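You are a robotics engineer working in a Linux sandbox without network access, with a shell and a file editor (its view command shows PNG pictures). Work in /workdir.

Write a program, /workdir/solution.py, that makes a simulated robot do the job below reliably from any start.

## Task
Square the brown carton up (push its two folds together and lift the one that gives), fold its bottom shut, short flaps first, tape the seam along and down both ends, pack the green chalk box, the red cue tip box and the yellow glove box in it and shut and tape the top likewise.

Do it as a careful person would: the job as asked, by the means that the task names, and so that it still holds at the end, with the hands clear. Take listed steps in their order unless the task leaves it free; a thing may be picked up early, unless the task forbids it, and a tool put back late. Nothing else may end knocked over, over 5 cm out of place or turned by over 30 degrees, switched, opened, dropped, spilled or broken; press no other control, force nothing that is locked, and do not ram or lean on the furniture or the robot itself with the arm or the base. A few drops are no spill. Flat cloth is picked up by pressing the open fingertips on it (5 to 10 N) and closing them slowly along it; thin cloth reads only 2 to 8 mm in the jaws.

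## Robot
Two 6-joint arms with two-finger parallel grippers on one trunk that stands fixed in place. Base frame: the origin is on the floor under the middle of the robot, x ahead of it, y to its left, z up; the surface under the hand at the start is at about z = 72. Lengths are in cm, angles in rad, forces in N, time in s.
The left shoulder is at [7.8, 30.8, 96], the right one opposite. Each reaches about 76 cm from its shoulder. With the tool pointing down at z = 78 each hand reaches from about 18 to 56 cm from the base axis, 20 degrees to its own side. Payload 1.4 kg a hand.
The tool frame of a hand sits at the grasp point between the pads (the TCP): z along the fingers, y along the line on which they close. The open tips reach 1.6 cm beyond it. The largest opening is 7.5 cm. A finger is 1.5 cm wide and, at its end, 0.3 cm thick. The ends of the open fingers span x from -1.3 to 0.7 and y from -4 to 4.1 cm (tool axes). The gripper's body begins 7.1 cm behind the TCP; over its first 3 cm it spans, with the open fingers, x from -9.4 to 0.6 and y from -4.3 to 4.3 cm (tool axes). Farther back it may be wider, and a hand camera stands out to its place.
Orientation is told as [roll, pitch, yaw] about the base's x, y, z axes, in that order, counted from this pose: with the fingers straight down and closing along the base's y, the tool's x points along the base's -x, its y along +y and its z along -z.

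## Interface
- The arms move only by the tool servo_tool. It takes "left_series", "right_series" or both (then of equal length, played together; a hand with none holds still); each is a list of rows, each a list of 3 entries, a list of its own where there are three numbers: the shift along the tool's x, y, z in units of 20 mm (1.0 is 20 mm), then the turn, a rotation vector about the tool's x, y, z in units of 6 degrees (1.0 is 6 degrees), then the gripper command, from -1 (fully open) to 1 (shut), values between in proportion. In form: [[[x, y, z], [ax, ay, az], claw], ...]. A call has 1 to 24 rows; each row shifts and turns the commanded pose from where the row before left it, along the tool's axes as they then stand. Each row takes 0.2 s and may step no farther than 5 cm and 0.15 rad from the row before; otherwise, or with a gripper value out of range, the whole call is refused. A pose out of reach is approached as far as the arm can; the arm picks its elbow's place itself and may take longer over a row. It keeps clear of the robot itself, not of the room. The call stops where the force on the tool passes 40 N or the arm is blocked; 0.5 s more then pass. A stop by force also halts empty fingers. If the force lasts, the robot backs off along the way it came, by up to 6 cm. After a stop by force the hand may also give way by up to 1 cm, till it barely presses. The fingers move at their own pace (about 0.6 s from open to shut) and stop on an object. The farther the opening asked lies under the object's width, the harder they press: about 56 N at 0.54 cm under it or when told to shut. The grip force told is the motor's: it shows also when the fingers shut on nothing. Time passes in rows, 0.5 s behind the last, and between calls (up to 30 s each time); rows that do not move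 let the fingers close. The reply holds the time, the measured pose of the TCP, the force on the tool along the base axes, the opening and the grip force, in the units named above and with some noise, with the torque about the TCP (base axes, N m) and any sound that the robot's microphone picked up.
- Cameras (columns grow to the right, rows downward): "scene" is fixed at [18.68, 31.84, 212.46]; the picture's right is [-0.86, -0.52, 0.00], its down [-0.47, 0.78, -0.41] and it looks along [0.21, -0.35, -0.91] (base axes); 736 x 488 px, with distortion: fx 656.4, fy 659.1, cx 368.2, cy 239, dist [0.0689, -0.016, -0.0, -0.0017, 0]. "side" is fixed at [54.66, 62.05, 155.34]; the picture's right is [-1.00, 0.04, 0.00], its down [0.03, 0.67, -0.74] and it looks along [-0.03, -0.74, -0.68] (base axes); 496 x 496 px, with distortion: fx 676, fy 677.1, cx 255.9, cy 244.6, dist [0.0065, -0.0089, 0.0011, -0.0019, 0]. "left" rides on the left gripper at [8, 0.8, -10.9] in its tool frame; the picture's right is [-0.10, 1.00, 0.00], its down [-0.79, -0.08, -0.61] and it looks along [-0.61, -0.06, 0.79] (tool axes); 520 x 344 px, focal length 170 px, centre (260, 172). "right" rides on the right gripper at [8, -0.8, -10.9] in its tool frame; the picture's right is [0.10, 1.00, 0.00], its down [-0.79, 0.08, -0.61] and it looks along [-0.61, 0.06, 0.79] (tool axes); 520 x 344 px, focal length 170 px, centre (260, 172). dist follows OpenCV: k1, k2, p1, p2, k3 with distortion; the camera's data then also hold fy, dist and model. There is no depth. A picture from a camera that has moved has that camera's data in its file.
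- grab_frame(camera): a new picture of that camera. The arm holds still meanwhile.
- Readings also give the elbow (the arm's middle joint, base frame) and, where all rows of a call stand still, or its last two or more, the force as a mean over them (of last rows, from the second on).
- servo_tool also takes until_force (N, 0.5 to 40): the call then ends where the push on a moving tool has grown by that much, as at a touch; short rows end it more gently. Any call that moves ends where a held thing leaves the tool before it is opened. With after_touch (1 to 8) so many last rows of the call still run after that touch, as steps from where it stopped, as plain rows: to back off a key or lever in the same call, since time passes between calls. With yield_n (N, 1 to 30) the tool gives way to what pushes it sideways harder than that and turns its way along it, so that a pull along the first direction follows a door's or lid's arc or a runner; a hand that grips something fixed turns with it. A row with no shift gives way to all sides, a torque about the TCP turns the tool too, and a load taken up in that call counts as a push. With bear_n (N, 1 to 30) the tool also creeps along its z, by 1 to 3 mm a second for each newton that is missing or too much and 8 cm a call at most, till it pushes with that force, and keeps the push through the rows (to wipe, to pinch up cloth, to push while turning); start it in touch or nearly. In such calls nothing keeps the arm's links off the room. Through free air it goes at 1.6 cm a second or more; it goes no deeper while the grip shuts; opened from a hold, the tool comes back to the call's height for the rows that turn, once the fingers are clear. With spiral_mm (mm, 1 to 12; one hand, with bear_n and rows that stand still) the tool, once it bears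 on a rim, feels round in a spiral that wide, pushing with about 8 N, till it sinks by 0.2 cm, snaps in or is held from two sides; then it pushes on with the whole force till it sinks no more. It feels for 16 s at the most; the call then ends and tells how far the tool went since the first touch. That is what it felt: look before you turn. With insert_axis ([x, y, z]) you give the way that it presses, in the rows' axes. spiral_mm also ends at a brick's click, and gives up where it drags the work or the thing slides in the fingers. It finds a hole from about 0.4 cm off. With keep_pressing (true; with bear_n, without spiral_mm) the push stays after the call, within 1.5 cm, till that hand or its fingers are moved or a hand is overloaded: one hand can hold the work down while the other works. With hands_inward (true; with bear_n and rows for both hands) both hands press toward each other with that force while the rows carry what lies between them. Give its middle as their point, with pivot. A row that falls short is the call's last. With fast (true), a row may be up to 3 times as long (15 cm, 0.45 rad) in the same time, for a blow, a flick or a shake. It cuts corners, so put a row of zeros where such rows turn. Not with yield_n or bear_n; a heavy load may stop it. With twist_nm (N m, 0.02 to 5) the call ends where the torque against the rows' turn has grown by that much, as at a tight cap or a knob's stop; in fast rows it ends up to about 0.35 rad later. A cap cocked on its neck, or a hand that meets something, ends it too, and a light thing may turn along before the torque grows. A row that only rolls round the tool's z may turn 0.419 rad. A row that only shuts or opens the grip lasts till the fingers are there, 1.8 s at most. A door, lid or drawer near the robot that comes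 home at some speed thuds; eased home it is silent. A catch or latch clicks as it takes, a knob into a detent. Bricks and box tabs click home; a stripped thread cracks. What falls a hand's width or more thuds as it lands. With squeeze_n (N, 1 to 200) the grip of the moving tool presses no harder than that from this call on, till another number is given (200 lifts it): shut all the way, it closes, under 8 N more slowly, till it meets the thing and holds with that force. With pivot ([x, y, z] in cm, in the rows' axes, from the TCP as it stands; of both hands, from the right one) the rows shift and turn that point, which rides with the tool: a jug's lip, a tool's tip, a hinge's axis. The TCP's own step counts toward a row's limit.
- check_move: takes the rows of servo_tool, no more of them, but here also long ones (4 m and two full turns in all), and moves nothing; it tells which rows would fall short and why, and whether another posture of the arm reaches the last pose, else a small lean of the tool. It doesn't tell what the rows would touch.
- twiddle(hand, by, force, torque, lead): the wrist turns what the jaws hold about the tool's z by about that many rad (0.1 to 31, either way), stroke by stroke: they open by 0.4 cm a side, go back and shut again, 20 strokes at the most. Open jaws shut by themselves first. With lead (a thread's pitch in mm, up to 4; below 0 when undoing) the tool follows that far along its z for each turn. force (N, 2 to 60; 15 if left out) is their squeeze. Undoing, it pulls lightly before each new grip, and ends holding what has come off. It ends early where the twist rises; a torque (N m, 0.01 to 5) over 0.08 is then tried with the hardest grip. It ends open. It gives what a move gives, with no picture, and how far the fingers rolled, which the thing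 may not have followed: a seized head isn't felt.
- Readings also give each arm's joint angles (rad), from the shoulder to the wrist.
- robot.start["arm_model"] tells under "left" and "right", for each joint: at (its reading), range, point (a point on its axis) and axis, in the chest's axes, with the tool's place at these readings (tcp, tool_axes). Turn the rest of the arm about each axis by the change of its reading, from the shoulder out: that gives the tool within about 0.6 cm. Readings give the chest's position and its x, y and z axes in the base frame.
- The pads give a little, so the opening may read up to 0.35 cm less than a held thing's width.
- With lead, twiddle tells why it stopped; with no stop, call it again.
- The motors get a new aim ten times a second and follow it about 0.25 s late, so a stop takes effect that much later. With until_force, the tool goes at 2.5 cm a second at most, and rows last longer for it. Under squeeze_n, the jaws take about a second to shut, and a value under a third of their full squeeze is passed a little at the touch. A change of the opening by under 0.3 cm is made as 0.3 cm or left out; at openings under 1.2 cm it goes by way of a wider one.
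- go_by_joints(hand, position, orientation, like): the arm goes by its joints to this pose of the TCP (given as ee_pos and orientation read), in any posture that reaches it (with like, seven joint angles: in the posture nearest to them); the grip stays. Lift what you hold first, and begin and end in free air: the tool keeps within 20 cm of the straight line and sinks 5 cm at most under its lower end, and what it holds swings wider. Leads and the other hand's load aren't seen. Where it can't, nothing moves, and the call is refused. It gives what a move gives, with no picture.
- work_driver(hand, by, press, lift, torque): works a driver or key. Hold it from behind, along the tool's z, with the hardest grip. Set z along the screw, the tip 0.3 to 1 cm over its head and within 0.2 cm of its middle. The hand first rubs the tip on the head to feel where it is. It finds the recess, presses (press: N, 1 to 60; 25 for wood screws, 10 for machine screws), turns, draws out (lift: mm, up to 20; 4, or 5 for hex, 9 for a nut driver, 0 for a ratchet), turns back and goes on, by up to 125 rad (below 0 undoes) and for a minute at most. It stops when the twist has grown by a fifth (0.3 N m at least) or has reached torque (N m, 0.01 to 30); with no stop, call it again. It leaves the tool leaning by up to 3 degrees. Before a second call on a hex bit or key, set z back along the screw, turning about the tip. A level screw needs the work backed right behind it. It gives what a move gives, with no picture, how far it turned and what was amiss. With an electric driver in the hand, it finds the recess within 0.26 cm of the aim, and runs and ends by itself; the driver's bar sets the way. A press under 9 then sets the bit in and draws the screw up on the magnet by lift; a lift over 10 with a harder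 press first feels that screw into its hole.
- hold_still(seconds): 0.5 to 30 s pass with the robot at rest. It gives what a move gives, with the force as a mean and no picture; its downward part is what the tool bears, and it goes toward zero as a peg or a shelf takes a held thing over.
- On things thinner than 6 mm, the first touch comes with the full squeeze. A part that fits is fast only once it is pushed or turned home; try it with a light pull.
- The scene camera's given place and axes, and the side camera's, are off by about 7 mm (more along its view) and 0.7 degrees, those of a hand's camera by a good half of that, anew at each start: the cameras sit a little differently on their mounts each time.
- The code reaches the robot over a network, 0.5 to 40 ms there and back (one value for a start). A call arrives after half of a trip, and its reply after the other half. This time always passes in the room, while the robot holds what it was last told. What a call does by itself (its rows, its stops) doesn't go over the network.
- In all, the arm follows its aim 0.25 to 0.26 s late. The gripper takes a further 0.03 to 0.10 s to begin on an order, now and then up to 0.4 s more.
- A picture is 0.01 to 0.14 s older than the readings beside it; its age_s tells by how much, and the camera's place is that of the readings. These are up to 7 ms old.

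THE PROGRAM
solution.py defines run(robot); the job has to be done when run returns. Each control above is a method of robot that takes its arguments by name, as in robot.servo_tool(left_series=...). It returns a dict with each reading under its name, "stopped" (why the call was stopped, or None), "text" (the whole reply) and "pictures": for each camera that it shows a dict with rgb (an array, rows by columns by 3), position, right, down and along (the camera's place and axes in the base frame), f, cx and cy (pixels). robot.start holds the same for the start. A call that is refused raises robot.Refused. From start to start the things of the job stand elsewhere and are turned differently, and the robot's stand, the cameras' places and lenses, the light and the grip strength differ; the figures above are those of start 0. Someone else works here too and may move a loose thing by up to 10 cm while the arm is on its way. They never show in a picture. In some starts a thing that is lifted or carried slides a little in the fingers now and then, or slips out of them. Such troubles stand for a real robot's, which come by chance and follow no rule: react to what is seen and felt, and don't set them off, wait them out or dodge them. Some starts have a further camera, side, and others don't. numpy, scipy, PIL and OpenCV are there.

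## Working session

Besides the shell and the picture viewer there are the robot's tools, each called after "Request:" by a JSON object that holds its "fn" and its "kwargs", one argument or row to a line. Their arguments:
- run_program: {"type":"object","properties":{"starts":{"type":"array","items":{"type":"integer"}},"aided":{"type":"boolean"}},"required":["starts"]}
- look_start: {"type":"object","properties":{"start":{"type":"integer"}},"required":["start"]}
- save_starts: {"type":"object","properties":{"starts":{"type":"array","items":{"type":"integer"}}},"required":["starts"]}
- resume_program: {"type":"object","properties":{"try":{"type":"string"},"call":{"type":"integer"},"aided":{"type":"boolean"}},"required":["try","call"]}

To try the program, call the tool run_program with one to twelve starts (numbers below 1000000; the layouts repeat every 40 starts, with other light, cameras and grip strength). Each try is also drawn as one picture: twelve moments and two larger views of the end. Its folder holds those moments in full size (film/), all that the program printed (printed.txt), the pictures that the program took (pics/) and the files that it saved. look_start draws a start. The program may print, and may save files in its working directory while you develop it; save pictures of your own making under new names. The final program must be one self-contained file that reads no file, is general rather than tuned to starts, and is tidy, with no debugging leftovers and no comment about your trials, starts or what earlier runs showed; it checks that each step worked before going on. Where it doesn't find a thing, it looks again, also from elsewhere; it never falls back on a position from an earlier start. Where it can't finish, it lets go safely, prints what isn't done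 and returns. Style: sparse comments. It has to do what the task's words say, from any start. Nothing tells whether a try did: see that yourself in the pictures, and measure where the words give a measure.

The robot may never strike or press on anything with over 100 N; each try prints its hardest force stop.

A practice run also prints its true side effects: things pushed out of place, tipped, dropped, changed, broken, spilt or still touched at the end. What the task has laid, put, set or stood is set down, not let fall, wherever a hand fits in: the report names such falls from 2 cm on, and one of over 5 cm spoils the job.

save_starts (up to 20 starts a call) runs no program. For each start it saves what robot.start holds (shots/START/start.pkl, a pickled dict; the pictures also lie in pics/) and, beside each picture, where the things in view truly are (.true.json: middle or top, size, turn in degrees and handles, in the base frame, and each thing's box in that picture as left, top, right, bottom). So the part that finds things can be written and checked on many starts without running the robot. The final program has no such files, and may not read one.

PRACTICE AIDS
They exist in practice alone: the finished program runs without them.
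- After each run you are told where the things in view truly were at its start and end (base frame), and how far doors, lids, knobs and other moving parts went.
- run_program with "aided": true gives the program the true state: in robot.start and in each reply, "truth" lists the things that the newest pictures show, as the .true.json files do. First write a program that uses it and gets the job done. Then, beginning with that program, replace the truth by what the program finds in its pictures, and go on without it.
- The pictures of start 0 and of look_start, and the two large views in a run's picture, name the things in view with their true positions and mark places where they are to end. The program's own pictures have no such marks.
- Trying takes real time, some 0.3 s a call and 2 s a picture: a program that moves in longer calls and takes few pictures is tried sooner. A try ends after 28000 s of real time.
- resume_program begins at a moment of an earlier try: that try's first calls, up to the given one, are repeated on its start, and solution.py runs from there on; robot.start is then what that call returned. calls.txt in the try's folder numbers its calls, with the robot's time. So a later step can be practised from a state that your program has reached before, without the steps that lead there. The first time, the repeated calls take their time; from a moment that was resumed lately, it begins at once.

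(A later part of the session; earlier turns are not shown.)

```bash
cd /workdir && cat src/h_job.py
```

```text
# ---------------------------------------------------------------- the job

def cheapest(poses, cost, check, tries=25, enough=.9):
    """The cheapest pose for which check gives room enough; each that fails makes those like it dearer."""
    scaled, dear, best = poses * np.resize([1, 1, .2], poses.shape[1]), cost.copy(), (-np.inf, None)
    for _ in range(tries):
        i = dear.argmin()
        if dear[i] > 1e5:
            break
        spare = check(poses[i])
        best = max(best, (5 * min(spare, enough) - cost[i] / 10, poses[i]), key=lambda entry: entry[0])
        if spare >= enough:
            break
        dear += min(2 + 3 * (enough - spare), 10) * np.exp(-((scaled - scaled[i]) ** 2).sum(1) / 18)
        dear[i] = np.inf
    if best[1] is None:
        raise Trouble('there is no room on the table')
    return best[1]


def least(plans, enough=0):
    """The least room in a row of plans; those after one that has too little are not made."""
    spare = 3
    for plan in plans:
        spare = min(spare, plan().room)
        if spare < enough:
            break
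    return spare


def unless(allowed):
    return np.where(allowed, 0, 1e6)


class Job:
    def __init__(self, robot):
        self.arms = Arms(robot)
        self.bench = Bench(self.arms)
        self.work = self.home = None

    # ------------------------------------------------------------ doing a step

    def get_ready(self, plan, thing):
        arms, bench, hands = self.arms, self.bench, list(plan.ready)
        hulls = {h: hull(chain(h, joints(h, way.p, way.R)[0]), arms.load[h].balls) for h, way in plan.ready.items()}
        hands.sort(key=lambda h: -apart(hulls[h], arms.hull(OTHER[h])))
        first, sweep = hands[0], np.vstack([plan.sweep, hulls[hands[0]]])
        if apart(sweep, arms.hull(OTHER[first])) < 3:
            bench.watch(OTHER[first], thing, sweep)
        for h in hands:
            arms.travel(h, plan.ready[h], bench.blocks())

    def perform(self, thing, planner):
        """Plan a step, go to its start, make sure that the thing still lies there, and act."""
        off = np.inf
        for _ in range(4):
            plan = planner()
            if plan.room < -1.2:
                raise Trouble('the arms have no room for it')
            self.get_ready(plan, thing)
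            if off > 2:
                off = self.bench.glance(thing)
                if off is None:
                    before = thing.but([])
                    self.bench.look(thing)
                    off = max(before.gap(thing.x), 1)
                if off > .6:
                    continue
            return plan.act(self.arms)
        raise Trouble(f'the {thing.name} does not stay in place')

    def step(self, thing, planner, doubt=1.5):
        """Do a step on a thing and look at what has come of it."""
        expected = self.perform(thing, planner)
        if expected is not None:
            thing.x = expected.x
        self.bench.look(thing, doubt)

    def until(self, done, act, thing, tries=3):
        """Act till it is done; after trouble, let go and look again."""
        why = 'it does not get there'
        for _ in range(tries):
            if done():
                return
            try:
                act()
            except Trouble as trouble:
                why = str(trouble)
                print('Trouble:', why)
                self.arms.let_go()
                self.bench.look(thing(), 3)
        if not done():
            raise Trouble(why)

    def carton_until(self, done, planner, tries=3, doubt=1.5):
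        bench = self.bench
        self.until(lambda: done(bench.carton), lambda: self.step(
            bench.carton, lambda: planner(bench.carton, bench.blocks(bench.carton)), doubt), lambda: bench.carton, tries)

    def replace_carton(self, carton):
        self.bench.loose[self.bench.loose.index(self.bench.carton)] = self.bench.carton = carton

    # ------------------------------------------------------------ choosing places

    def grid(self, back, along, turns):
        """Poses given by their distances from the table's edges."""
        back, along, turns = combinations(back, along, turns)
        return np.c_[(self.bench.corner + np.c_[back, along] @ self.bench.inward)[:, :2], turns]

    def loose_boxes(self):
        return [box for box in self.bench.boxes if not box.floor]

    def crowding(self, points):
        """The cost of the boxes that would have to give way to the points."""
        deep = np.array([np.maximum(1.2 - distance(points, box.blocks()).min(-1), 0) for box in self.loose_boxes()])
        return (12 * (deep > .4) + 3 * deep).sum(0)

    def blocking(self, zone):
        return [box for box in self.loose_boxes() if distance(zone, box.blocks()).min() < .8]

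    def box_places(self, box, blocks):
        """Places to which a box can slide without meeting anything."""
        poses = self.grid(np.arange(4, 38, 2), np.arange(4, 56, 2), [box.x[2]])
        poses = poses[(box.gap(poses) > 1.5) & (box.gap(poses) < 36) & (self.bench.inside(box.outline(poses)).min((1, 2)) > 1)]
        swept = np.concatenate([box.outline(box.x + u * (poses - box.x)) for u in np.linspace(.1, 1, 10)], 1)
        return poses[distance(swept, blocks[1:]).min(1) > min(.4, distance(box.outline(), blocks[1:]).min() - .2)]

    def parking(self, box, zone, blocks):
        """A place for a box that is clear of the zone and within reach, or None."""
        def clear(points):
            return distance((points - (poses * [1, 1, 0] + TABLE * Z)[:, None]) @ box.axes, box.parts()).min(1)

        poses = self.box_places(box, blocks)
        if len(poses):
            reach = np.min([norm(poses[:, :2] - BASE[h][:2], axis=1) for h in HANDS], 0)
            cost = (box.gap(poses) / 2 + np.maximum(reach - 48, 0) / 3 + np.maximum(32 - poses[:, 0], 0) + np.maximum(3 - clear(zone), 0)
                    + 4 * np.maximum(3 - clear(Standing(np.zeros(8)).outline(self.work)), 0) + unless((reach < 66) & (clear(zone) > 1.6)))
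            if cost.min() < 1e5:
                goal = cheapest(poses, cost, lambda x: sliding(box, x, blocks).room, 6)
                return goal if sliding(box, goal, blocks).room > 0 else None

    def clearing(self, zone):
        """The slides that take the boxes out of the zone, or None."""
        for order in itertools.permutations(self.blocking(zone)):
            slides = []
            for i, box in enumerate(order):
                goal = self.parking(box, zone, self.bench.blocks(*order[:i + 1]) + [
                    grown(b, .6) for other, x in slides for b in other.but(x).blocks()])
                if goal is None:
                    break
                slides.append((box, goal))
            else:
                return slides

    def squaring_zone(self, x):
        """Points that the flat carton passes on its way to x, and where the left fingers need room there."""
        carton = self.bench.carton
        fingers = vec([-13.5, 0, 1], [-15, -2, 1], [-15, 2, 1], [-17, -1, 1], [-13.5, -4, 1], [-13.5, 4, 1], [1, -15, 1])
        return np.concatenate([carton.outline(carton.x[:3] + u * (x - carton.x[:3])) for u in (.33, .66, 1)]
                              + [place(x * [1, 1, 0] + TABLE * Z, spin(2, x[..., 2] * DEG), fingers)], -2)

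    def room_to_square(self, carton, blocks):
        return least([lambda: squaring(carton, blocks), lambda: overfolding(carton.but(30, 3), blocks),
                      lambda: standing_up(carton.but(88, 3), self.work, blocks, self.bench.safe)])

    def squaring_place(self):
        bench, carton, boxes = self.bench, self.bench.carton, self.loose_boxes()
        dx, dy, turned = combinations(np.arange(-14, 17, 2), np.arange(-16, 19, 2), np.arange(-18, 73, 6))
        poses = carton.x[:3] + np.c_[dx, dy, turned]
        at, e = poses * [1, 1, 0] + TABLE * Z, heading(poses[:, 2])
        feet = np.stack([at - 14 * e, at + 29 * e, at - 12 * np.cross(Z, e)], 1)
        poses = poses[(feet[:, 1, 0] > 18.5) & (bench.inside(feet).min((1, 2)) > 1) & (abs(poses[:, 2] + 118) < 26)]
        zone, others = self.squaring_zone(poses), bench.blocks(carton, *boxes)[1:]
        behind = poses * [1, 1, 0] + (TABLE + 1) * Z + 32 * heading(poses[:, 2])
        gap, spare = carton.gap(poses), min(1, distance(carton.outline(), others).min() - .1)
        cost = (gap / 3 + 3 * (gap > 0) + self.crowding(zone) + np.maximum(abs(poses[:, 2] + 115) - 12, 0) / 3
                + np.maximum(bench.inside(poses * [1, 1, 0])[:, 0] - 20, 0) + np.maximum(5 - distance(behind, others), 0)
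                + np.maximum(3 - distance(carton.outline(poses), others).min(1), 0) + unless(distance(zone, others).min(1) > spare))

        def check(x):
            zone = self.squaring_zone(x)
            blocks = bench.blocks(carton, *self.blocking(zone))
            spare = self.room_to_square(carton.but(x), blocks)
            if spare > 0 and carton.gap(x):
                spare = min(spare, dragging(carton, x, blocks).room)
            return min(spare, -1) if spare > 0 and self.clearing(zone) is None else spare

        return cheapest(poses, cost, check, 40)

    def room_to_close(self, carton, blocks, enough=0):
        """The least room in folding and taping the carton where it stands."""
        plain = carton.but([0, 0, 0, 0, 0], 3)
        shorts, longs = plain.but([92, 92], 4), plain.but([92, 92, 50, 50], 4)
        return least([lambda: taping(longs, blocks), lambda: folding_shorts(plain, blocks),
                      lambda: folding_long(shorts, 2, blocks), lambda: folding_long(shorts.but(50, 6), 3, blocks)]
                     + [lambda: turning_over(longs, blocks)] * (not carton.upright), enough)

    def working_place(self):
        """Where the carton can be shut and taped either way up; the arms do it best on a line across the table."""
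        bench, carton = self.bench, Standing(np.zeros(8))
        poses = self.grid(np.arange(10, 21, 1.5), np.arange(14, 46, 1.5), np.arange(125, 161, 5))
        far, left = poses[:, :2] @ heading(-45)[:2], poses[:, :2] @ heading(45)[:2]
        cost = (abs(left - np.interp(far, [24, 29, 34, 40], [26, 21, 18, 16])) / 2 + self.crowding(carton.outline(poses))
                + abs(poses[:, 2] - np.interp(far, [24, 34, 44], [152, 140, 135])) / 5
                + abs(bench.inside(poses * [1, 1, 0])[:, 0] - 13.5) / 2 + unless(bench.safe(carton.outline(poses)) > 1))

        def check(x):
            spare = self.room_to_close(Standing([*x, 0, 0, 0, 0, 0], True), bench.fixed)
            return spare if spare < 0 else min(spare, self.room_to_close(carton.but(x), bench.fixed))

        return cheapest(poses, cost, check, 20, 1.2)

    def gun_place(self):
        """The nearest place from which the gun can be picked up and where it is out of the way."""
        bench, gun = self.bench, self.bench.gun
        dx, dy, turned = combinations(np.arange(-4, 23, 2), np.arange(-16, 13, 2), np.arange(-90, 11, 10))
        poses = gun.x + np.c_[dx, dy, turned]
        grasp = poses[:, 0] + (spin(2, poses[:, 2] * DEG) @ HOLD[0])[:, 0]
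        poses = poses[(grasp > 18) & (grasp < 36)]
        blocks, working = bench.blocks(gun), Standing([*self.work, 0, 0, 0, 0, 0]).blocks()
        spare = min(1.5, distance(gun.outline(), blocks[1:]).min() - .1)
        swept = np.concatenate([gun.outline(gun.x + u * (poses - gun.x)) for u in (.33, .66, 1)], 1)
        cost = (gun.gap(poses) / 2 + unless(distance(swept, blocks[1:]).min(1) > spare) + unless(bench.safe(swept) > 0)
                + 2 * np.maximum(6 - distance(gun.outline(poses), working).min(1), 0))
        return cheapest(poses, cost, lambda x: taking(gun.but(x), blocks + working).room, 80, 1.3)

    # ------------------------------------------------------------ the steps

    def slide(self, box, goal):
        goal = box.x + (goal - box.x) * min(1, 18 / norm(goal[:2] - box.x[:2]))
        self.step(box, lambda: sliding(box, goal, self.bench.blocks(box)), 2)

    def clear(self, zone):
        """Slide the boxes out of the zone, as far as there are places for them."""
        moving = [self.bench.carton]

        def act():
            moving[0], goal = self.clearing(zone)[0]
            self.slide(moving[0], goal)

        self.until(lambda: not self.clearing(zone), act, lambda: moving[0], 6)

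    def square(self):
        bench, carton, heights = self.bench, self.bench.carton, itertools.cycle((0, .2, -.2, .1))

        def act():
            if self.room_to_square(carton, bench.blocks(carton)) < .3:
                goal = self.squaring_place()
                self.clear(self.squaring_zone(goal))
                if carton.gap(goal) > 2:
                    return self.step(carton, lambda: dragging(carton, goal, bench.blocks(carton)))
            higher = next(heights)
            self.step(carton, lambda: squaring(carton, bench.blocks(carton), higher))

        self.until(lambda: carton.x[3] > 14, act, lambda: carton, 16)
        self.carton_until(lambda carton: carton.x[3] > 76, overfolding)

    def shift(self, goal, good):
        """Drag the standing carton toward the goal till it stands well."""
        bench = self.bench
        if not good(bench.carton):
            self.clear(bench.carton.outline(goal))
        self.carton_until(good, lambda carton, blocks: shifting(carton, goal, blocks, bench.safe), 5)

    def workable(self, carton):
        bench = self.bench
        if abs(carton.x[3]) > 7 or bench.safe(carton.outline()) < 0:
            return False
        return carton.gap(self.work) < 1.5 or self.room_to_close(carton, bench.blocks(carton), .6) > .6

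    def stand_up(self):
        bench = self.bench
        self.clear(Standing(np.zeros(8)).outline(self.work))

        def act():
            carton = bench.carton
            self.replace_carton(self.perform(carton, lambda: standing_up(carton, self.work, bench.blocks(carton), bench.safe)))
            bench.carton.x[2] = self.work[2] + wrap(bench.carton.x[2] - self.work[2], 180)
            bench.look(bench.carton, 2)

        self.until(lambda: isinstance(bench.carton, Standing), act, lambda: bench.carton)
        self.shift(self.work, self.workable)

    def move_gun(self, goal, good):
        gun = self.bench.gun
        self.until(good, lambda: self.step(gun, lambda: nudging(gun, goal(), self.bench.blocks(gun)), 2), lambda: gun, 5)

    def fold(self):
        bench, carton = self.bench, self.bench.carton

        def act():
            k = 2 if carton.x[6] < 36 else 3
            if carton.x[6:].min() < 25:
                self.shift(self.work, self.workable)
            if carton.x[4:6].min() < 85:
                return self.step(carton, lambda: folding_shorts(carton, bench.blocks(carton)))
            self.step(carton, lambda: folding_long(carton, k, bench.blocks(carton)))

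        self.until(lambda: carton.x[4:6].min() > 85 and carton.x[6:].min() > 36, act, lambda: carton, 8)

    def put_gun_down(self):
        arms, bench = self.arms, self.bench
        way = Way(bench.gun.at + bench.gun.axes @ HOLD[0], bench.gun.axes @ HOLD[1])
        arms.travel('right', way._replace(p=way.p + 9 * Z), bench.blocks())
        set_down(arms, 'right', way, 5)
        bench.loose.append(bench.gun)

    def tape(self):
        arms, bench, gun = self.arms, self.bench, self.bench.gun
        bench.look(gun)
        self.move_gun(self.gun_place, lambda: taking(gun, bench.blocks(gun)).room > .4)
        self.until(lambda: arms.load['right'].weight, lambda: self.perform(gun, lambda: taking(gun, bench.blocks(gun))), lambda: gun)
        bench.loose.remove(gun)
        self.carton_until(lambda carton: carton.x[6:].min() > 78, taping, 2)
        self.put_gun_down()

    def turn_over(self):
        bench = self.bench

        def act():
            self.replace_carton(self.perform(bench.carton, lambda: turning_over(bench.carton, bench.blocks(bench.carton))))
            bench.look(bench.carton, 2)

        self.until(lambda: bench.carton.upright, act, lambda: bench.carton)

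    def packing_places(self, box):
        """Where the carton and a box have to be for one hand to take the box and lower it in."""
        bench, carton = self.bench, self.bench.carton
        stands = np.vstack([carton.x[:3], self.grid((12, 15), np.arange(16, 60, 3), [carton.x[2]])])
        others = bench.blocks(carton, *self.loose_boxes())[1:]
        fine = (distance(carton.outline(stands), others).min(1) > 2) & (self.crowding(carton.outline(stands)) == 0)
        stands = np.vstack([stands[0], stands[1:][fine[1:]]])
        spots = np.vstack([box.x, self.box_places(box, bench.blocks(carton, box))])
        i, j = combinations(range(len(stands)), range(len(spots)))
        paths = np.linspace(box.at + Z, spots * [1, 1, 0] + (TABLE + 1) * Z, 8, axis=1)
        clear = np.array([distance(paths, carton.but(x).blocks()[:4]) for x in stands])
        reach = 52 if SLOTS[box.paint][0] else 46
        far = np.min([np.maximum(norm(stands[i, :2] - BASE[h][:2], axis=1) - reach + 2, 0)
                      + np.maximum(norm(spots[j, :2] - BASE[h][:2], axis=1) - reach, 0) * np.where(j, 2, .4) for h in HANDS], 0)
        cost = (6 * (i > 0) + carton.gap(stands)[i] / 4 + 4 * (j > 0) + box.gap(spots)[j] / 6 + far
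                + (j > 0) * (unless(clear.min(2).ravel() > 4.5) + np.maximum(9 - clear[..., -1].ravel(), 0)))
        blocks = bench.blocks(carton, box)
        found = cheapest(np.c_[stands[i], spots[j]], cost, lambda x: packing(carton.but(x[:3]), box.but(x[3:]), blocks).room, 40, .6)
        return found[:3], found[3:]

    def lower_in(self, box, h, back, ways, slot, turned):
        arms, bench, width = self.arms, self.bench, self.arms.width(h)
        bench.loose.remove(box)
        try:
            arms.travel(h, ways[0], bench.blocks())
            arms.move(step=1.2, **{h: ways[1:-1]})
            arms.move(step=.7, **{h: ways[-1]})
        finally:
            bench.loose.append(box)
        arms.load[h] = EMPTY
        arms.grip(h, width + .9)
        arms.move(step=1.5, **{h: ways[-2::-1]})
        box.x, box.floor = vec(*slot[:2], turned), SLOTS[box.paint][1]

    def pack(self, box):
        bench = self.bench

        def planner():
            return packing(bench.carton, box, bench.blocks(bench.carton, box))

        def act():
            if planner().room > .3:
                return self.lower_in(box, *self.perform(box, planner))
            stand, spot = self.packing_places(box)
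            self.shift(stand, lambda carton: carton.gap(stand) < 2.5)
            if box.gap(spot) > 1:
                self.slide(box, spot)

        bench.look(box)
        self.until(lambda: box.floor, act, lambda: box, 8)
        bench.loose.remove(box)

    def put_gun_back(self):
        gun = self.bench.gun
        self.bench.look(gun)
        self.move_gun(lambda: self.home.x, lambda: norm(gun.at - self.home.at) < 2.5 and abs(gun.x[2] - self.home.x[2]) < 12)

    def begin(self):
        self.bench.survey()
        self.home, self.work = self.bench.gun.but([]), self.working_place()

    def rest(self):
        for h in HANDS:
            self.arms.travel(h, TOUR[h][-1], self.bench.blocks())

    def steps(self):
        return [('finding the things', self.begin), ('squaring the carton up', self.square), ('standing it up', self.stand_up),
                ('folding its bottom shut', self.fold), ('taping its bottom', self.tape), ('turning it over', self.turn_over),
                *((f'packing the {box.name}', lambda box=box: self.pack(box)) for box in self.bench.boxes),
                ('folding its top shut', self.fold), ('taping its top', self.tape),
                ('putting the tape gun back', self.put_gun_back), ('drawing the hands back', self.rest)]


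def run(robot):
    job = Job(robot)
    steps = job.steps()
    for i, (name, step) in enumerate(steps):
        try:
            step()
        except Trouble as trouble:
            print(f'Stopped while {name}: {trouble}. Not done:', '; '.join(name for name, _ in steps[i:]))
            job.arms.let_go()
            return
    print('The carton is packed and taped.')
```

```bash
cd /workdir && cat src/f_steps.py
```

```text
# ---------------------------------------------------------------- opening the carton

# A step as planned: the least room it leaves, where the hands begin, the action, and the room that a lone hand takes.
Plan = namedtuple('Plan', 'room ready act sweep cost', defaults=(NOTHING, 0))
FREE = Way(force=0 * Z)


def lone(options, ready, act):
    return Plan(options.room[0], ready, act, np.vstack([hulls[0] for hulls in options.hulls]), options.cost[0])


def better(plans):
    return max(plans, key=lambda plan: worth(plan.room) - plan.cost)


def dragging(carton, goal, blocks):
    """Both hands press on the flat carton and draw it toward a pose."""
    options, tracks, shares = {}, {}, np.linspace(0, 1, 5)
    poses = [carton.but(carton.x[:3] + k * (goal[:3] - carton.x[:3])) for k in shares]
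    for h, along in (('left', (-8, -3, 2)), ('right', (12, 17, 22))):
        R = cone(-Z, (15, 35, 55), 6)
        i, s, t = combinations(range(len(R)), along, (-3.5, 3.5))
        spots = np.c_[s, t, np.interp(s, [-11, 4], [.8, 1.3])]
        tracks[h] = R[i], [tcp(place(pose.at, pose.axes, spots), R[i], -Z) for pose in poses]
        options[h] = rate(h, [Stage(P + 1.2 * Z, R[i], blocks, 0, -9 * Z) for P in tracks[h][1][::2]],
                          .03 * abs(s - 7.5 + 12 * -SIDE[h]) + R[i, 2, 2] + 1)
    *picks, spare = pair(options['left'], options['right'], [(k, k) for k in range(3)])
    tracks = {h: (tracks[h][0][i], np.array(tracks[h][1])[:, i]) for h, i in zip(HANDS, picks)}

    def act(arms):
        arms.move(step=1, **{h: Way(P[0] + Z) for h, (_, P) in tracks.items()})
        arms.move(step=.4, **{h: Way(P[0], force=-9 * Z) for h, (_, P) in tracks.items()})
        arms.move(step=.7, **{h: [Way(q, force=-9 * Z + 4.5 * (q - p) / max(norm(q - p), .5)) for p, q in zip(P, P[1:])]
                              for h, (_, P) in tracks.items()})
        arms.move(**{h: [Way(force=-6 * Z), Way(P[-1] + Z, force=0 * Z), Way(P[-1] + 4 * Z)] for h, (_, P) in tracks.items()})
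        return poses[-1]

    return Plan(spare, {h: Way(P[0] + 3.5 * Z, R, 0) for h, (R, P) in tracks.items()}, act)


def near_fold(carton, angle):
    e = carton.axes[:, 0]
    return carton.at + 11 * e + .4 * Z + 15 * tilted(e, Z, angle)


def strength(h, P, R, push):
    """How hard a hand can push before its joints lag too far."""
    return MOST_LEAD / norm(spring(h, chain(h, joints(h, P, R)[0]), push + 0 * P), axis=-1)


def squaring(carton, blocks, higher=0, squeeze=32):
    """The fingertips push the two folds together, and the right one lifts the fold that gives.

    That takes least force with the tips' leading edges level with the creases. So the tips stand on the table, leaning
    as far as puts those edges there, and the right one then stays in the notch that opens at its fold."""
    e, t, _ = carton.axes.T
    L = cone(-Z, (25, 35, 45, 55), 24)
    lead, low, vague = nose(L, e, .8)
    far = carton.at - 11 * e + low[:, None] * Z - lead
    bears = strength('left', far, L, e) + 4
    stop = rate('left', [Stage(far - 1.5 * e + Z, L, blocks), Stage(far - e + Z, L, blocks + carton.but(85, 3).blocks(), 0, 24 * e)],
                8 * np.maximum(abs(low - .33) - .07, 0) + 8 * vague + np.maximum(squeeze - bears, 0) / 3)
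    lean, side, roll = combinations((12, 18, 24, 30, 36), np.arange(-40, 41, 10), np.arange(0, 360, 15))
    R = {a: frame(tilted(tilted(-Z, -e, np.interp(a, [20, 60], [1, 0]) * (lean - 12) + 12), t, side), x=tilted(-t, -e, roll))
         for a in (2, 14, 20, 30, 40, 55, 70, 82)}
    lead, over, vague = nose(R[2], -e, 1.3)
    close, edge = carton.at + 26 * e + over[:, None] * Z - lead, apply(np.swapaxes(R[2], 1, 2), lead)
    P = {a: near_fold(carton, a) - .2 * Z * (a > 25) - apply(R[a], edge) for a in R}
    pushes = strength('right', P[14], R[14], -e)
    lift = rate('right', [Stage(close + 1.5 * e + .8 * Z, R[2], blocks), Stage(P[14], R[14], blocks, 0, -28 * e)]
                + [Stage(P[a], R[a], blocks) for a in (40, 82)],
                8 * vague + 4 * np.maximum(abs(over - .85) - .07, 0) + abs(side) / 100 + np.maximum(squeeze - pushes, 0) / 3)
    i, j, spare = pair(stop, lift, [(0, 0)] + [(1, k) for k in range(4)])
    first, folds, squeeze = {'left': L[i], 'right': R[2][j]}, {'left': far[i], 'right': close[j]}, min(squeeze, bears[i], pushes[j])
    feet = {h: folds[h] + 1.6 * SIDE[h] * e for h in HANDS}
    hover = {'left': max(.55 - low[i], .1), 'right': max(.9 + higher - over[j], 0)}

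    def act(arms):
        def given():
            tips = [p + Q @ (first[h].T @ (carton.at + s * e - folds[h])) for h, s in (('left', -11), ('right', 26))
                    for p, Q in [arms.pose(h)]]
            return 37 - norm(tips[0] - tips[1])

        def arc(*stations):
            pushes = [f * unit(carton.at - 11 * e - near_fold(carton, a)) for a, f in stations]
            arms.move(step=1, left=[Way(force=-.9 * (push @ e) * e - 4 * Z) for push in pushes],
                      right=[Way(P[a][j] + error['right'], R[a][j], force=push) for (a, _), push in zip(stations, pushes)])

        arms.move(step=1, **{h: Way(p + 1.6 * Z) for h, p in feet.items()})
        arms.move(step=.3, **{h: Way(p - .5 * Z, force=-2 * Z) for h, p in feet.items()})
        error = {h: (arms.pose(h)[0] - p + .1 * Z) * Z for h, p in feet.items()}
        if max(abs(error[h][2]) for h in HANDS) > 1.2:
            raise Trouble('a fingertip has not come down on the table')
        start = {h: folds[h] + error[h] + hover[h] * Z for h in HANDS}
        arms.move(step=.4, **{h: [Way(start[h] + 1.6 * SIDE[h] * e + .1 * Z, force=0 * Z), Way(start[h])] for h in HANDS})
        arms.move(left=[Way(force=6 * e), Way(), Way(force=12 * e)],
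                  right=[Way(force=-7 * e), Way(force=-7 * e - 4 * Z * (hover['right'] < .2)), Way(force=-14 * e)])
        before = given()
        if before > 3.5:
            raise Trouble('a fingertip has slipped over its fold')
        arms.move(step=.5, left=[Way(), Way(force=(squeeze - 4) * e)],
                  right=[Way(start['right'] + 1.5 * Z), Way(start['right'] + 3 * Z, force=-squeeze * (e + .08 * Z))])
        arms.move(rows=16, left=Way(force=(squeeze - 4) * e - 8 * Z), right=Way())
        arc((20, 22), (30, 15), (40, 12))
        if not .8 < given() - before < 6:
            arms.move(step=1, left=[Way(), FREE], right=[Way(start['right'] + .5 * Z, first['right'], force=-10 * e), FREE])
            raise Trouble('the folds do not give')
        arc((55, 9), (70, 7), (82, 5))
        arms.wait(3)
        arc((70, 2), (55, 1), (40, 0))
        arms.move(left=Way(feet['left'] + 3 * Z, force=0 * Z), right=Way(P[30][j] + 3.5 * e, R[40][j]))
        return carton.but(30, 3)

    cost = stop.cost[stop.index == i][0] + lift.cost[lift.index == j][0]
    return Plan(min(spare, max(2.2 - .6 * cost, -1)), {h: Way(feet[h] + 4 * Z, first[h], 0) for h in HANDS}, act)


def on_end_wall(carton, R, angle, gap):
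    """The TCP for a finger that leans on the near end wall, or on the fold above it while the wall overhangs."""
    e = carton.axes[:, 0]
    finger = np.maximum(angle, np.arctan2(-R[..., 2, 2], -R[..., 2] @ e) / DEG)
    return tcp(near_fold(carton, angle) - 1.8 * tilted(e, Z, finger) + gap * tilted(-Z, e, finger), R)


def overfolding(carton, blocks):
    """The left hand pins a flap while the right one pushes the walls past square, so that they stay square."""
    (e, t, _), rest = carton.axes.T, min(carton.x[3], 80)
    L, off = near(frame(t - Z, x=e), 32)
    i, along = combinations(range(len(L)), (-2, 1, 4))
    L, pins = L[i], tcp(carton.at + along[:, None] * e - 11.2 * t + .4 * Z, L[i], -Z)
    walls = blocks + carton.but(rest, 3).blocks()
    pin = rate('left', [Stage(pins + 1.2 * Z - 5 * L[..., 2], L, walls),
                        Stage(pins + 1.2 * Z, L, walls + carton.but(137, 3).blocks(), 0, -10 * Z)], off[i] + abs(along - 1) / 15)
    lean, side, roll = combinations((9, 20, 30), np.arange(-30, 31, 10), (-15, 0, 15, 30, 45))
    R = frame(tilted(tilted(-Z, -e, lean), t, side), x=tilted(-t, -e, roll))
    push = rate('right', [Stage(on_end_wall(carton, R, a, gap), R, blocks + carton.but(a, 3).blocks())
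                          for a, gap in ((rest, 3), (90, 2), (112, 2), (135, 2))], lean / 60 + abs(side) / 50 + abs(roll) / 90)
    i, j, spare = pair(pin, push, [(0, 0)] + [(1, k) for k in range(4)])
    L, pin, R = L[i], pins[i], R[j]

    def arc(angles, force):
        return [Way(on_end_wall(carton, R, a, .5), force=force * tilted(Z, -e, max(a, 90))) for a in angles]

    def act(arms):
        arms.move(step=1.2, left=Way(pin + Z), right=Way(on_end_wall(carton, R, rest, 1)))
        arms.move(step=.4, left=Way(pin, force=-10 * Z))
        arms.move(step=1.2, right=arc(np.linspace(rest + 5, 135, 12), 3))
        arms.wait(6)
        arms.move(step=1.5, right=arc(range(125, 74, -10), 0) + [Way(on_end_wall(carton, R, 75, 3) + 2 * Z)])
        arms.move(left=[Way(pin + Z, force=0 * Z), Way(pin + Z - 5 * L[:, 2])])
        return carton.but(87, 3)

    return Plan(spare, {'left': Way(pin + Z - 5 * L[:, 2], L, 0), 'right': Way(on_end_wall(carton, R, rest, 3), R, 0)}, act)


def carry(arms, h, ways):
    """Pinch a flap at the first way, take it through the others and let go."""
    arms.move(step=1.5, **{h: ways[0]})
    arms.grip(h, 0, 25)
    if arms.width(h) > 1.5:
        raise Trouble('the fingers have not closed on the flap')
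    arms.move(step=1, swing=.06, **{h: ways[1:-2]})
    arms.move(step=.5, swing=.05, **{h: ways[-2:]})
    arms.grip(h, 3.5)
    arms.withdraw(h)


def standing_up(carton, goal, blocks, safe):
    """One hand takes an end flap, tips the carton up, bottom uppermost, and drags it square toward the goal."""
    (e, t, _), middle, plans = carton.axes.T, carton.at + 7.7 * Z, []
    corners = SIGNS[:, 1:] * [11.4, 12.55, 7.7] @ carton.axes.T
    edges = np.vstack([(corners + corners[np.arange(8) ^ k]) / 2 for k in (0, 1, 2, 4)])
    for h in HANDS:
        g, whole = SIDE[h], wrap(goal[2] - carton.x[2], 180)
        yaws = np.unique(np.r_[whole * np.linspace(0, 1, 6), (whole - 180 * np.sign(whole)) * np.linspace(0, 1, 6)])
        lean, flip, yaw, share, aside = combinations((30, 45, 60), (1, -1), yaws, (1, .5, 0), (0, -4, 4))
        R = frame(tilted(-Z, t, lean), y=flip[:, None] * e)
        pinch = g * 11 * e + 7 / np.tan(carton.x[3] * DEG) * e - 9.6 * t - .7 * Z
        end = carton.at + share[:, None] * (vec(*goal[:2], TABLE) - carton.at) + aside[:, None] * t
        drag = g * np.cross(heading(carton.x[2] + yaw), Z)

        def pose(angle, at, up):
            Q = turn(Z, yaw * np.clip((angle - 40) / 50, 0, 1)) @ turn(-e, angle)
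            return at + (12.55 * np.sin(angle * DEG) + 7.7 * np.cos(angle * DEG) + up) * Z, Q

        poses = [pose(a, carton.at + (end - 4 * drag - carton.at) * a / 90, max(a - 78, 0) / 8) for a in range(0, 91, 10)]
        poses += [pose(90, end - 4 * drag, 0), pose(90, end + 2 * drag, 0)]
        P, Rs = [m + Q @ pinch for m, Q in poses], [Q @ R for _, Q in poses]
        swept = np.concatenate([place(m, Q, edges) for m, Q in poses[2::2] + poses[-1:]], 1)
        cost = (norm(end[:, :2] - goal[:2], axis=1) / 2 + abs(wrap(yaw - whole, 180)) / 8 + abs(lean - 45) / 30
                + 30 * np.maximum(1 - distance(swept, blocks[1:]).min(1), 0) + 30 * np.maximum(-safe(swept[:, -len(edges):]), 0))
        options = rate(h, [Stage(P[0] - 7 * R[..., 2], R, blocks + carton.blocks(), 5)]
                       + [Stage(P[k], Rs[k], blocks) for k in (0, 3, 6, 9, 10, 11)], cost, 1)
        i = options.index[0]
        ways = [Way(p[i], Q[i]) for p, Q in zip(P, Rs)]

        def act(arms, h=h, ways=ways, x=(*end[i, :2], carton.x[2] + yaw[i])):
            carry(arms, h, ways)
            return Standing([*x, 0, 0, 0, 0, 0])

        plans.append(lone(options, {h: Way(ways[0].p - 7 * R[i, :, 2], R[i], 5)}, act))
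    return better(plans)


def shifting(carton, goal, blocks, safe):
    """One hand takes a standing flap and drags the carton toward the goal, at last in the way that squares it."""
    plans, whole, goal = [], wrap(goal[2] - carton.x[2], 180), vec(*goal[:2], TABLE)
    flaps = [k for k in range(4) if abs(carton.x[4 + k]) < 25]
    squares = 0 if carton.upright or carton.x[4:6].min() > 30 else -1 if carton.x[3] > 5 else 1
    for h in HANDS:
        for k in flaps:
            d = carton.side(k)[0]
            lean, flip, share, turned = combinations(np.arange(-60, 61, 15), (1, -1), (1, .6, .3, 0), np.linspace(0, 1, 5))
            R = frame(tilted(-Z, np.cross(d, Z), lean), y=flip[:, None] * d)
            pinch = tcp(carton.on_flap(k, carton.x[4 + k], 4.5, .1)[0], R) - carton.at
            end, yaw = carton.at + share[:, None] * (goal - carton.at), whole * turned
            drag = turn(Z, yaw) @ np.cross(d, Z) * squares * (1.5 if k < 2 else -1)
            poses = [(carton.at + (end - 4 * drag - carton.at) * u, turn(Z, yaw * u)) for u in np.linspace(0, 1, 5)]
            poses += [(end + u * drag, turn(Z, yaw)) for u in (0, 1.5)]
            P, Rs = [m + apply(Q, pinch) for m, Q in poses], [Q @ R for _, Q in poses]
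            swept = np.stack([place(m, Q, carton.outline() - carton.at) for m, Q in poses[1:]], 1)
            least = min(1, distance(carton.outline(), blocks[1:]).min() - .2)
            cost = (norm(end - goal, axis=1) / 2 + abs(yaw - whole) / 8 + abs(lean) / 60 + 2 * abs(squares) * (k < 2)
                    + 30 * np.maximum(least - distance(swept, blocks[1:]).min((1, 2)), 0) + 30 * np.maximum(-safe(swept[:, -1]), 0))
            others = blocks + [b for n, b in enumerate(carton.blocks()) if n != 4 + k]
            options = rate(h, [Stage(P[0] - 5 * R[..., 2], R, others, 4.5), Stage(P[0], R, others, 4.5)]
                           + [Stage(P[n], Rs[n], blocks) for n in (2, 4, 6)], cost, 1)
            i = options.index[0]
            ways = [Way(p[i], Q[i]) for p, Q in zip(P, Rs)]

            def act(arms, h=h, ways=ways, x=(*end[i, :2], carton.x[2] + yaw[i])):
                carry(arms, h, ways)
                return carton.but(x)

            plans.append(lone(options, {h: Way(ways[0].p - 5 * R[i, :, 2], R[i], 4.5)}, act))
    if not plans:
        raise Trouble('no flap stands up to drag the carton by')
    return better(plans)


# ---------------------------------------------------------------- folding and taping

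def folding_force(angle, peak):
    return peak * np.interp(angle, [0, 15, 60, 90], [0, 1, .8, .7])


def over_end(carton, k, R, aside, angle, opening=6, gap=.2):
    """The TCP for the inner finger to push short flap k; past 90 degrees the jaws straddle the end wall."""
    d, crease = carton.side(k)
    y = R[..., 1] * np.sign(R[..., 1] @ d)[..., None]
    aside = np.cross(d, Z) * np.asarray(aside)[..., None]
    if angle > 90:
        return tcp(crease + (.4 + gap) * d - 3.5 * Z + aside - y * opening / 2 + y * Z * opening, R)
    point = carton.on_flap(k, angle, np.interp(angle, [0, 90], [6, 4.6]), gap + .4)[0]
< truncated lines 257-288 >
...]})
        if norm(arms.pose(h)[0] - arms.goal(h)[0]) > 3:
            raise Trouble('a short flap does not go down')
        carton.x[4 + end[h]] = 75
        arms.move(step=.6, **{h: at(h, 125, 5.6, .7, 2)})
        arms.move(rows=6, **{h: at(h, 150, 2.6, 0)})

    def act(arms):
        if steady:
            arms.move(step=1.2, right=Way(pinch))
            arms.grip('right', 0, 30)
        push(arms, 'left', steady)
        if steady:
            arms.grip('right', 4)
            wait = at('right', 0, gap=3)
            arms.move(right=[Way(pinch - 5 * square[:, 2]), wait._replace(p=wait.p - 3 * wait.R[:, 2]), wait])
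        push(arms, 'right', True)
        arms.wait(6)
        arms.move(rows=4, **{h: at(h, 125, 5.6, .7) for h in HANDS})
        arms.move(step=1, **{h: [at(h, 90), at(h, 90, up=4)] for h in HANDS})
        return carton.but([92, 92], 4)

    return Plan(spare, {'left': at('left', 0, gap=3), 'right': Way(pinch - 5 * square[:, 2], square, 4) if steady
                        else at('right', 0, gap=3)}, act)


def folding_long(carton, k, blocks):
    """One hand folds a long flap down and holds it there; the other one backs the opposite wall."""
    h, (d, _), rest = HANDS[k - 2], carton.side(k), np.clip(carton.x[4 + k], -20, 60)
    R, S = cone(-Z, (0, 10, 20, 30, 40, 50)), cone(-Z, (15, 30, 45, 60, 75))
    wall = carton.side(k ^ 1)[1] - .4 * d - 1.5 * Z

    def at(R, angle, gap=.2):
        point, face = carton.on_flap(k, angle, np.interp(angle, [0, 90], [6, 5]), gap)
        return tcp(point, R, -face)

    push = rate(h, [Stage(at(R, a, gap), R, blocks + carton.but(a, 4 + k).blocks())
                    for a, gap in ((rest, 3.5), (rest, 1.2), (60, 1.2), (90, 1.2))], R[:, 2, 2] + 1)
    back = rate(OTHER[h], [Stage(tcp(wall - gap * d, S, d), S, blocks + carton.blocks()) for gap in (3.5, 1)], (S[:, 2, 2] + 1) / 2)
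    i, j, spare = pair(push, back, [(0, 0), (1, 1), (2, 1), (3, 1)])
    R, S = R[i], S[j]
    stop = tcp(wall, S, d)

    def act(arms):
        arms.move(step=1.2, **{h: Way(at(R, rest, 1.5)), OTHER[h]: Way(stop)})
        for angles in ([rest] + [a for a in (10, 20, 30, 45) if a > rest], (60, 75, 90)):
            arms.move(step=.6, **{
                h: [Way(at(R, a), force=-folding_force(a, 7) * tilted(d, Z, a)) for a in angles],
                OTHER[h]: [Way(force=d * folding_force(a, 7) * np.cos(a * DEG) * (a < 50)) for a in angles]})
            if (arms.pose(h)[0] - arms.goal(h)[0]) @ tilted(d, Z, angles[-1]) > 2.2:
                if carton.x[6:].max() < 30:
                    carton.x[4:6] = 75
                raise Trouble('a long flap does not go down')
        arms.wait(6)
        arms.move(step=1, **{h: [Way(at(R, a), force=0 * Z) for a in (75, 60, 45, 30)] + [Way(at(R, 25, 2.5))]})
        arms.move(**{OTHER[h]: Way(stop - 3 * d)})
        return carton.but(50, 4 + k)

    return Plan(spare, {h: Way(at(R, rest, 3.5), R, 0), OTHER[h]: Way(stop - 3.5 * d, S, 0)}, act)


# In the gun's axes: its weight's centre, balls round it, and the pose of the hand that holds it.
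BALANCE = vec(-2.5, -1.2, 2)
GUN_BALLS = vec([10.4, -5.9, 2.9, 3.1], [6.2, -2.8, 2.9, 4], [-17.7, -2.6, 2.9, 2], [-12.7, -2.6, 2.9, 2],
                *(np.r_[2.9 * Z + 2.9 * heading(a), 3.6] for a in range(0, 360, 60)))
HOLD = vec(-9, -2.6, 2.3), frame(tilted(-Z, X, 20), x=X)


def gun_load(hold):
    p, R = hold
    return Load(4.6, (BALANCE - p) @ R, np.c_[(GUN_BALLS[:, :3] - p) @ R, GUN_BALLS[:, 3]])


def taping(carton, blocks, hold=HOLD):
    """The left hand holds the flaps down while the gun goes up the far end, along the seam and down the near end."""
    u, v, top = carton.side(0)[0], carton.side(2)[0], carton.at + carton.top * Z
    roller, shut = (ROLLER - hold[0]) @ hold[1], blocks + carton.but([90] * 4, 4).blocks()

    def gun(along, up, pitch, forward=0, down=0):
        point, R = top + along * u + up * Z, frame(-v, x=tilted(-u, -Z, pitch)) @ hold[1]
        return Way(point - R @ roller, R, None, forward * u - down * Z, point)

    path = ((-15, 1, 84), (-14.5, -3.3, 84), (-12.5, 1.6, 84), (-5, 1.6, 78), (0, 1.6, 68), (4, 1.6, 60), (9, 1.6, 50),
            (13, 1, 46), (12.6, -3, 46), (12.6, -3, 64), (16, 5, 60))
    right = rate('right', [Stage(*gun(*at)[:2], blocks + [PLATE], 2, 0 * Z, gun_load(hold).balls) for at in path])
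    twist, lean, flip = combinations(np.arange(-40, 41, 10), np.arange(-50, 51, 10), (1, -1))
    across = heading(bearing(v) + twist)
    A, B = frame(tilted(-Z, np.cross(across, Z), lean), y=flip[:, None] * across), cone(-Z, (25, 35, 45, 55))
    a, b = tcp(top + 7 * u, A, -Z), tcp(top + 2 * u + 5.5 * v, B, -Z)
    both = rate('left', [Stage(a + 6.5 * Z, A, shut, 6), Stage(a + 1.2 * Z, A, shut, 6, -16 * Z)],
                abs(twist) / 50 + abs(lean) / 80, 150)
    beside = rate('left', [Stage(b + 3 * Z, B, shut), Stage(b + 1.2 * Z, B, shut, 0, -20 * Z)], B[:, 2, 2] + 1, 200)
    i, _, first = pair(both, right, [(0, 0), (0, 3)] + [(1, k) for k in range(4)])
    j, _, second = pair(beside, right, [(0, 3)] + [(1, k) for k in range(3, len(path))])
    A, a, B, b, slant = A[i], a[i], B[j], b[j], np.cos(twist[i] * DEG)
    wide = np.clip((17.3 - 15 * np.sin(carton.x[6:].min() * DEG)) / slant, 5, 7.5)

    def act(arms):
        def roll(*places):
            arms.move(step=.6, right=[gun(*at) for at in places])
            p, R = arms.pose('right')
            return (p + R @ roller - top) @ np.array([u, Z]).T

        arms.move(step=.7, left=[Way(a + 2 * Z), Way(a, None, 5 / slant, -4 * Z), Way(force=-16 * Z)])
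        if arms.pose('left')[0][2] > a[2] + 1.5:
            raise Trouble('the long flaps do not go down')
        arms.heard.clear()
        wall = roll((-14.5, -3.3, 84), (-12.6, -3.3, 84), (-12.6, -3.3, 84, 4.5), (-12.6, -.8, 84, 4.5))[0]
        for height in np.arange(0, 3.7, .4):
            along, up = roll((-12.6, height, 84, 4.5))
            if along > wall + 1.1:
                break
        level = roll((along + .5, up, 82, 0, 4), (along + .5, up, 82, 0, 7))[1]
        if level < -.3:
            raise Trouble('the roller has not come up onto the carton')
        level = np.clip(level, .8, 2.2)
        roll((-5, level, 78, 1, 7))
        arms.move(left=[Way(a + 3 * Z + v, force=0 * Z), Way(b + 2.5 * Z, B, 0)])
        arms.move(step=.6, left=[Way(b, force=-3 * Z), Way(force=-20 * Z)])
        roll((9, level, 50, 1, 7), (11, level, 46, 1, 5), (12.4, level, 46, 0, 3), (13.2, level - .6, 46, 0, 1),
             (13, level - 2, 46, 0, 1), (12.6, level - 2.2, 46, -4.5), (12.6, level - 4.6, 46, -4.5, 1))
        roll(*((12.7, level - 4.6, pitch, -4.5, 1) for pitch in (52, 58, 64)))
        roll((16, level - 4.6, 64))
        arms.move(step=1.5, right=[gun(16, 5, 60), gun(8, 9, 70)])
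        arms.move(left=[Way(b + 3 * Z + v, force=0 * Z), Way(b + 4 * Z + 5 * v)])
        return carton.but([89, 89], 6)

    return Plan(min(first, second), {'left': Way(a + 7 * Z, A, wide), 'right': gun(*path[0])}, act)


def taking(gun, blocks):
    R, P = gun.axes @ HOLD[1], gun.at + gun.axes @ HOLD[0]
    options = rate('right', [Stage(P + 7 * Z, R, blocks, 4.5), Stage(P + .6 * Z, R, blocks, 4.5), Stage(P, R, blocks[1:], 4.5),
                             Stage(P + 9 * Z, R, blocks + [PLATE], 2, 0 * Z, gun_load(HOLD).balls)])

    def act(arms):
        arms.move(step=1.5, right=Way(P + 1.5 * Z))
        arms.move(step=.5, right=Way(P))
        arms.grip('right', 0)
        if not 1.2 < arms.width('right') < 2.6:
            raise Trouble('the fingers have not closed on the handle')
        arms.load['right'] = gun_load(HOLD)
        arms.move(step=1, right=Way(P + 9 * Z))

    return lone(options, {'right': Way(P + 7 * Z, R, 4.5)}, act)


def set_down(arms, h, way, opening):
    """Lower what a hand holds from just above its place, let it go and rise."""
    arms.move(step=1.5, **{h: Way(way.p + 1.5 * Z, way.R)})
    arms.move(step=.4, **{h: Way(way.p - .3 * Z)})
    arms.load[h] = EMPTY
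    arms.move(rows=2, **{h: Way()})
    arms.grip(h, opening)
    arms.move(**{h: Way(way.p + 8 * Z)})


def nudging(gun, goal, blocks):
    """Two fingertips press on the roll and drag the gun toward a pose."""
    way, out, lean, share = combinations(np.arange(0, 360, 22.5), (0, 3.3, -3.3), (-40, -20, 0, 20, 40), (1, .8, .6, .3))
    R = frame(tilted(-Z, heading(way), lean), x=heading(way))
    press = tcp(out[:, None] * heading(way) + 5.4 * Z, R, -Z)
    poses = [gun.x + u * share[:, None] * (goal - gun.x) for u in np.linspace(0, 1, 5)]
    Q = [turn(Z, x[:, 2] - gun.x[2]) for x in poses]
    P, R = [x * [1, 1, 0] + TABLE * Z + apply(q, press) for x, q in zip(poses, Q)], [q @ R for q in Q]
    options = rate('right', [Stage(P[0] + 3 * Z, R[0], blocks + gun.blocks(), 6)]
                   + [Stage(P[k], R[k], blocks, 6, -8 * Z) for k in (0, 2, 4)],
                   gun.gap(goal) * (1 - share) / 2 + abs(out) / 3 + abs(lean) / 40, 1)
    ways = [Way(p[options.index[0]], r[options.index[0]]) for p, r in zip(P, R)]

    def act(arms):
        arms.move(step=1, right=Way(ways[0].p + Z))
        arms.move(step=.4, right=ways[0]._replace(force=-8 * Z))
        arms.move(step=.8, swing=.06, right=[b._replace(force=-8 * Z + 3 * (b.p - a.p) / max(norm(b.p - a.p), 1))
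                                             for a, b in zip(ways, ways[1:])])
        arms.move(right=[Way(force=-5 * Z), Way(ways[-1].p + Z, force=0 * Z), Way(ways[-1].p + 3 * Z)])
        return gun.but(poses[-1][options.index[0]])

    return lone(options, {'right': Way(ways[0].p + 3 * Z, ways[0].R, 6)}, act)


def turning_over(carton, blocks):
    """Two fingertips lift the carton by its long walls, off its middle, so that it swings over between them."""
    u, v = carton.side(0)[0], carton.side(2)[0]
    pivot, options, found = carton.at + 8.7 * Z - 2 * u, {}, {}
    swing = [block(pivot + 6 * Z, 17 * u, 7.8 * v, 22 * Z)]
    for h in HANDS:
        out = -SIDE[h] * v
        R = cone(-out, (30, 40, 50, 60))
        P = tcp(pivot + 7.8 * out, R, -out)
        options[h] = rate(h, [Stage(P + gap * out + along * u + up * Z, R, blocks + swing, 0, -force * out) for gap, along, up, force
                              in ((3, 0, 0, 0), (1, 0, 0, 7), (1, -2, 12.8, 7), (1, 4, .5, 7))], 1 + R[..., 2] @ out, 100)
        found[h] = R, P, out
    *picks, spare = pair(options['left'], options['right'], [(k, k) for k in range(4)])
    found = {h: (found[h][0][i], found[h][1][i], found[h][2]) for h, i in zip(HANDS, picks)}

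    def at(along, up, force=0, gap=0):
        return {h: Way(P + along * u + up * Z + gap * out, R, 0, -force * out) for h, (R, P, out) in found.items()}

    def act(arms):
        arms.move(step=1, **at(0, 0, 0, .5))
        for place_and_force in ((0, 0, 7), (0, 9, 7), (0, 9, 6), (-2, 12.8, 6)):
            arms.move(step=.6, **at(*place_and_force))
        arms.wait(2)
        for along, up in ((0, 8.3), (4, 4.3), (4, .5), (3, .3)):
            arms.move(step=.5, **at(along, up, 6))
        arms.move(step=.7, **at(3, .3, 0, 3))
        return Standing([*(carton.at - u)[:2], carton.x[2], 0, 0, 0, 0, 0], True)

    return Plan(spare, at(0, 0, 0, 3), act)


# ---------------------------------------------------------------- the boxes

def sliding(box, goal, blocks):
    """A fingertip presses on a box and drags it; it presses behind the middle lest the box tip over."""
    shift, plans = vec(*goal[:2], TABLE) - box.at, []
    pull, R = unit(shift), cone(-Z, (0, 20, 35, 50, 60, 70), 12)
    P = tcp(box.at + box.height * Z - 1.3 * box.axes[:, 1] * np.clip(2 * pull @ box.axes[:, 1], -1, 1), R, -Z)
    for h in HANDS:
        options = rate(h, [Stage(P + 2.5 * Z, R, blocks), Stage(P + Z, R, blocks + box.blocks(), 0, -9 * Z)]
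                       + [Stage(P + u * shift, R, blocks, 0, -9 * Z + 5 * pull) for u in (.5, 1)], 2 * R[:, 2, 2] + 2, 1)
        i = options.index[0]

        def act(arms, h=h, p=P[i]):
            arms.move(step=1, **{h: Way(p + .8 * Z)})
            arms.move(step=.4, **{h: Way(p, force=-9 * Z)})
            arms.move(step=.9, **{h: [Way(force=-9 * Z + 5 * pull), Way(p + shift)]})
            arms.move(**{h: [Way(force=-6 * Z), Way(p + shift + .7 * Z, force=0 * Z), Way(p + shift + 3 * Z)]})
            return box.but(goal[:2])

        plans.append(lone(options, {h: Way(P[i] + 2.5 * Z, R[i], 0)}, act))
    return better(plans)


# How far from the middle line and how high each box is to lie: two side by side, and the third across them.
SLOTS = {'green': (3.1, .8), 'red': (-3.1, .8), 'yellow': (0, 3.8)}


def packing(carton, box, blocks, hands=HANDS):
    """Gives the plan for picking a box up; its action gives the ways into the carton."""
    u, v, (aside, floor), plans = carton.side(0)[0], carton.side(2)[0], SLOTS[box.paint], []
    choices = (((-40, -30, -20, -10, 0, 10), (-2.5, 0, 2.5), (-2.4, -1.2, 0, 1.2, 2.4), (0, .5, 1)) if aside
               else ((-5, 0, 10), (2.9, 3.5), (0,), (0, 1)))
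    flip, way, lean, offset, along, slant = combinations((1, -1), (1, -1), *choices)
    a, b = flip[:, None] * box.axes[:, 0], way[:, None] * (u if aside else v)
    down = tilted(-Z, np.sign(aside) * v, 10 if aside else 0)
    G, R = frame(tilted(-Z, a, lean), x=a), frame(tilted(down, b, lean), x=b)
    grasp = box.at + (box.height - .2) * Z + offset[:, None] * a
    centre = apply(np.swapaxes(G, 1, 2), box.at + box.height / 2 * Z - grasp)
    slot = carton.at + aside * v + along[:, None] * u + (floor + box.height / 2 + (.9 if aside else .5)) * Z + .3 * b * (not aside)
    rise = down / down[2] - (slant * np.tan(lean * DEG))[:, None] * b
    heights = np.linspace(0, 19 - floor, 6)
    P = [slot + k * rise - apply(R, centre) for k in heights]
    corners = np.stack([slot + k * rise + end * box.size[0] / 2 * b for k in heights[:-1] for end in (1, -1)], 1)
    cost = (abs(lean) / 30 + abs(offset) / 8 + abs(along) / 5
            + 30 * np.maximum((1 if aside else .4) - distance(corners, carton.blocks()[:8]).min(1), 0))
    walls = blocks + carton.blocks()[:8]
    for h in hands:
        options = rate(h, [Stage(grasp + up * Z, G, walls, 7.5) for up in (5, 0)]
                       + [Stage(p, R, walls, box.size[1]) for p in P], cost, 1)
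        i = options.index[0]
        length = np.linspace(-1, 1, 3)[:, None] * (box.size[0] / 2 - 2) * (a[i] @ G[i])
        load = Load(1.5, centre[i], np.c_[centre[i] + length, [3.1] * 3])

        def act(arms, h=h, i=i, load=load):
            arms.move(step=1.2, **{h: Way(grasp[i])})
            arms.grip(h, 0, 15)
            if not 2.3 < arms.width(h) < 6.3:
                raise Trouble(f'the fingers have not closed on the {box.name}')
            arms.load[h] = load
            arms.move(step=1.5, **{h: Way(grasp[i] + 6 * Z)})
            return h, Way(grasp[i], G[i]), [Way(p[i], R[i]) for p in P[::-1]], slot[i], bearing(b[i])

        plans.append(lone(options, {h: Way(grasp[i] + 5 * Z, G[i], 7.5)}, act))
    return better(plans)
```

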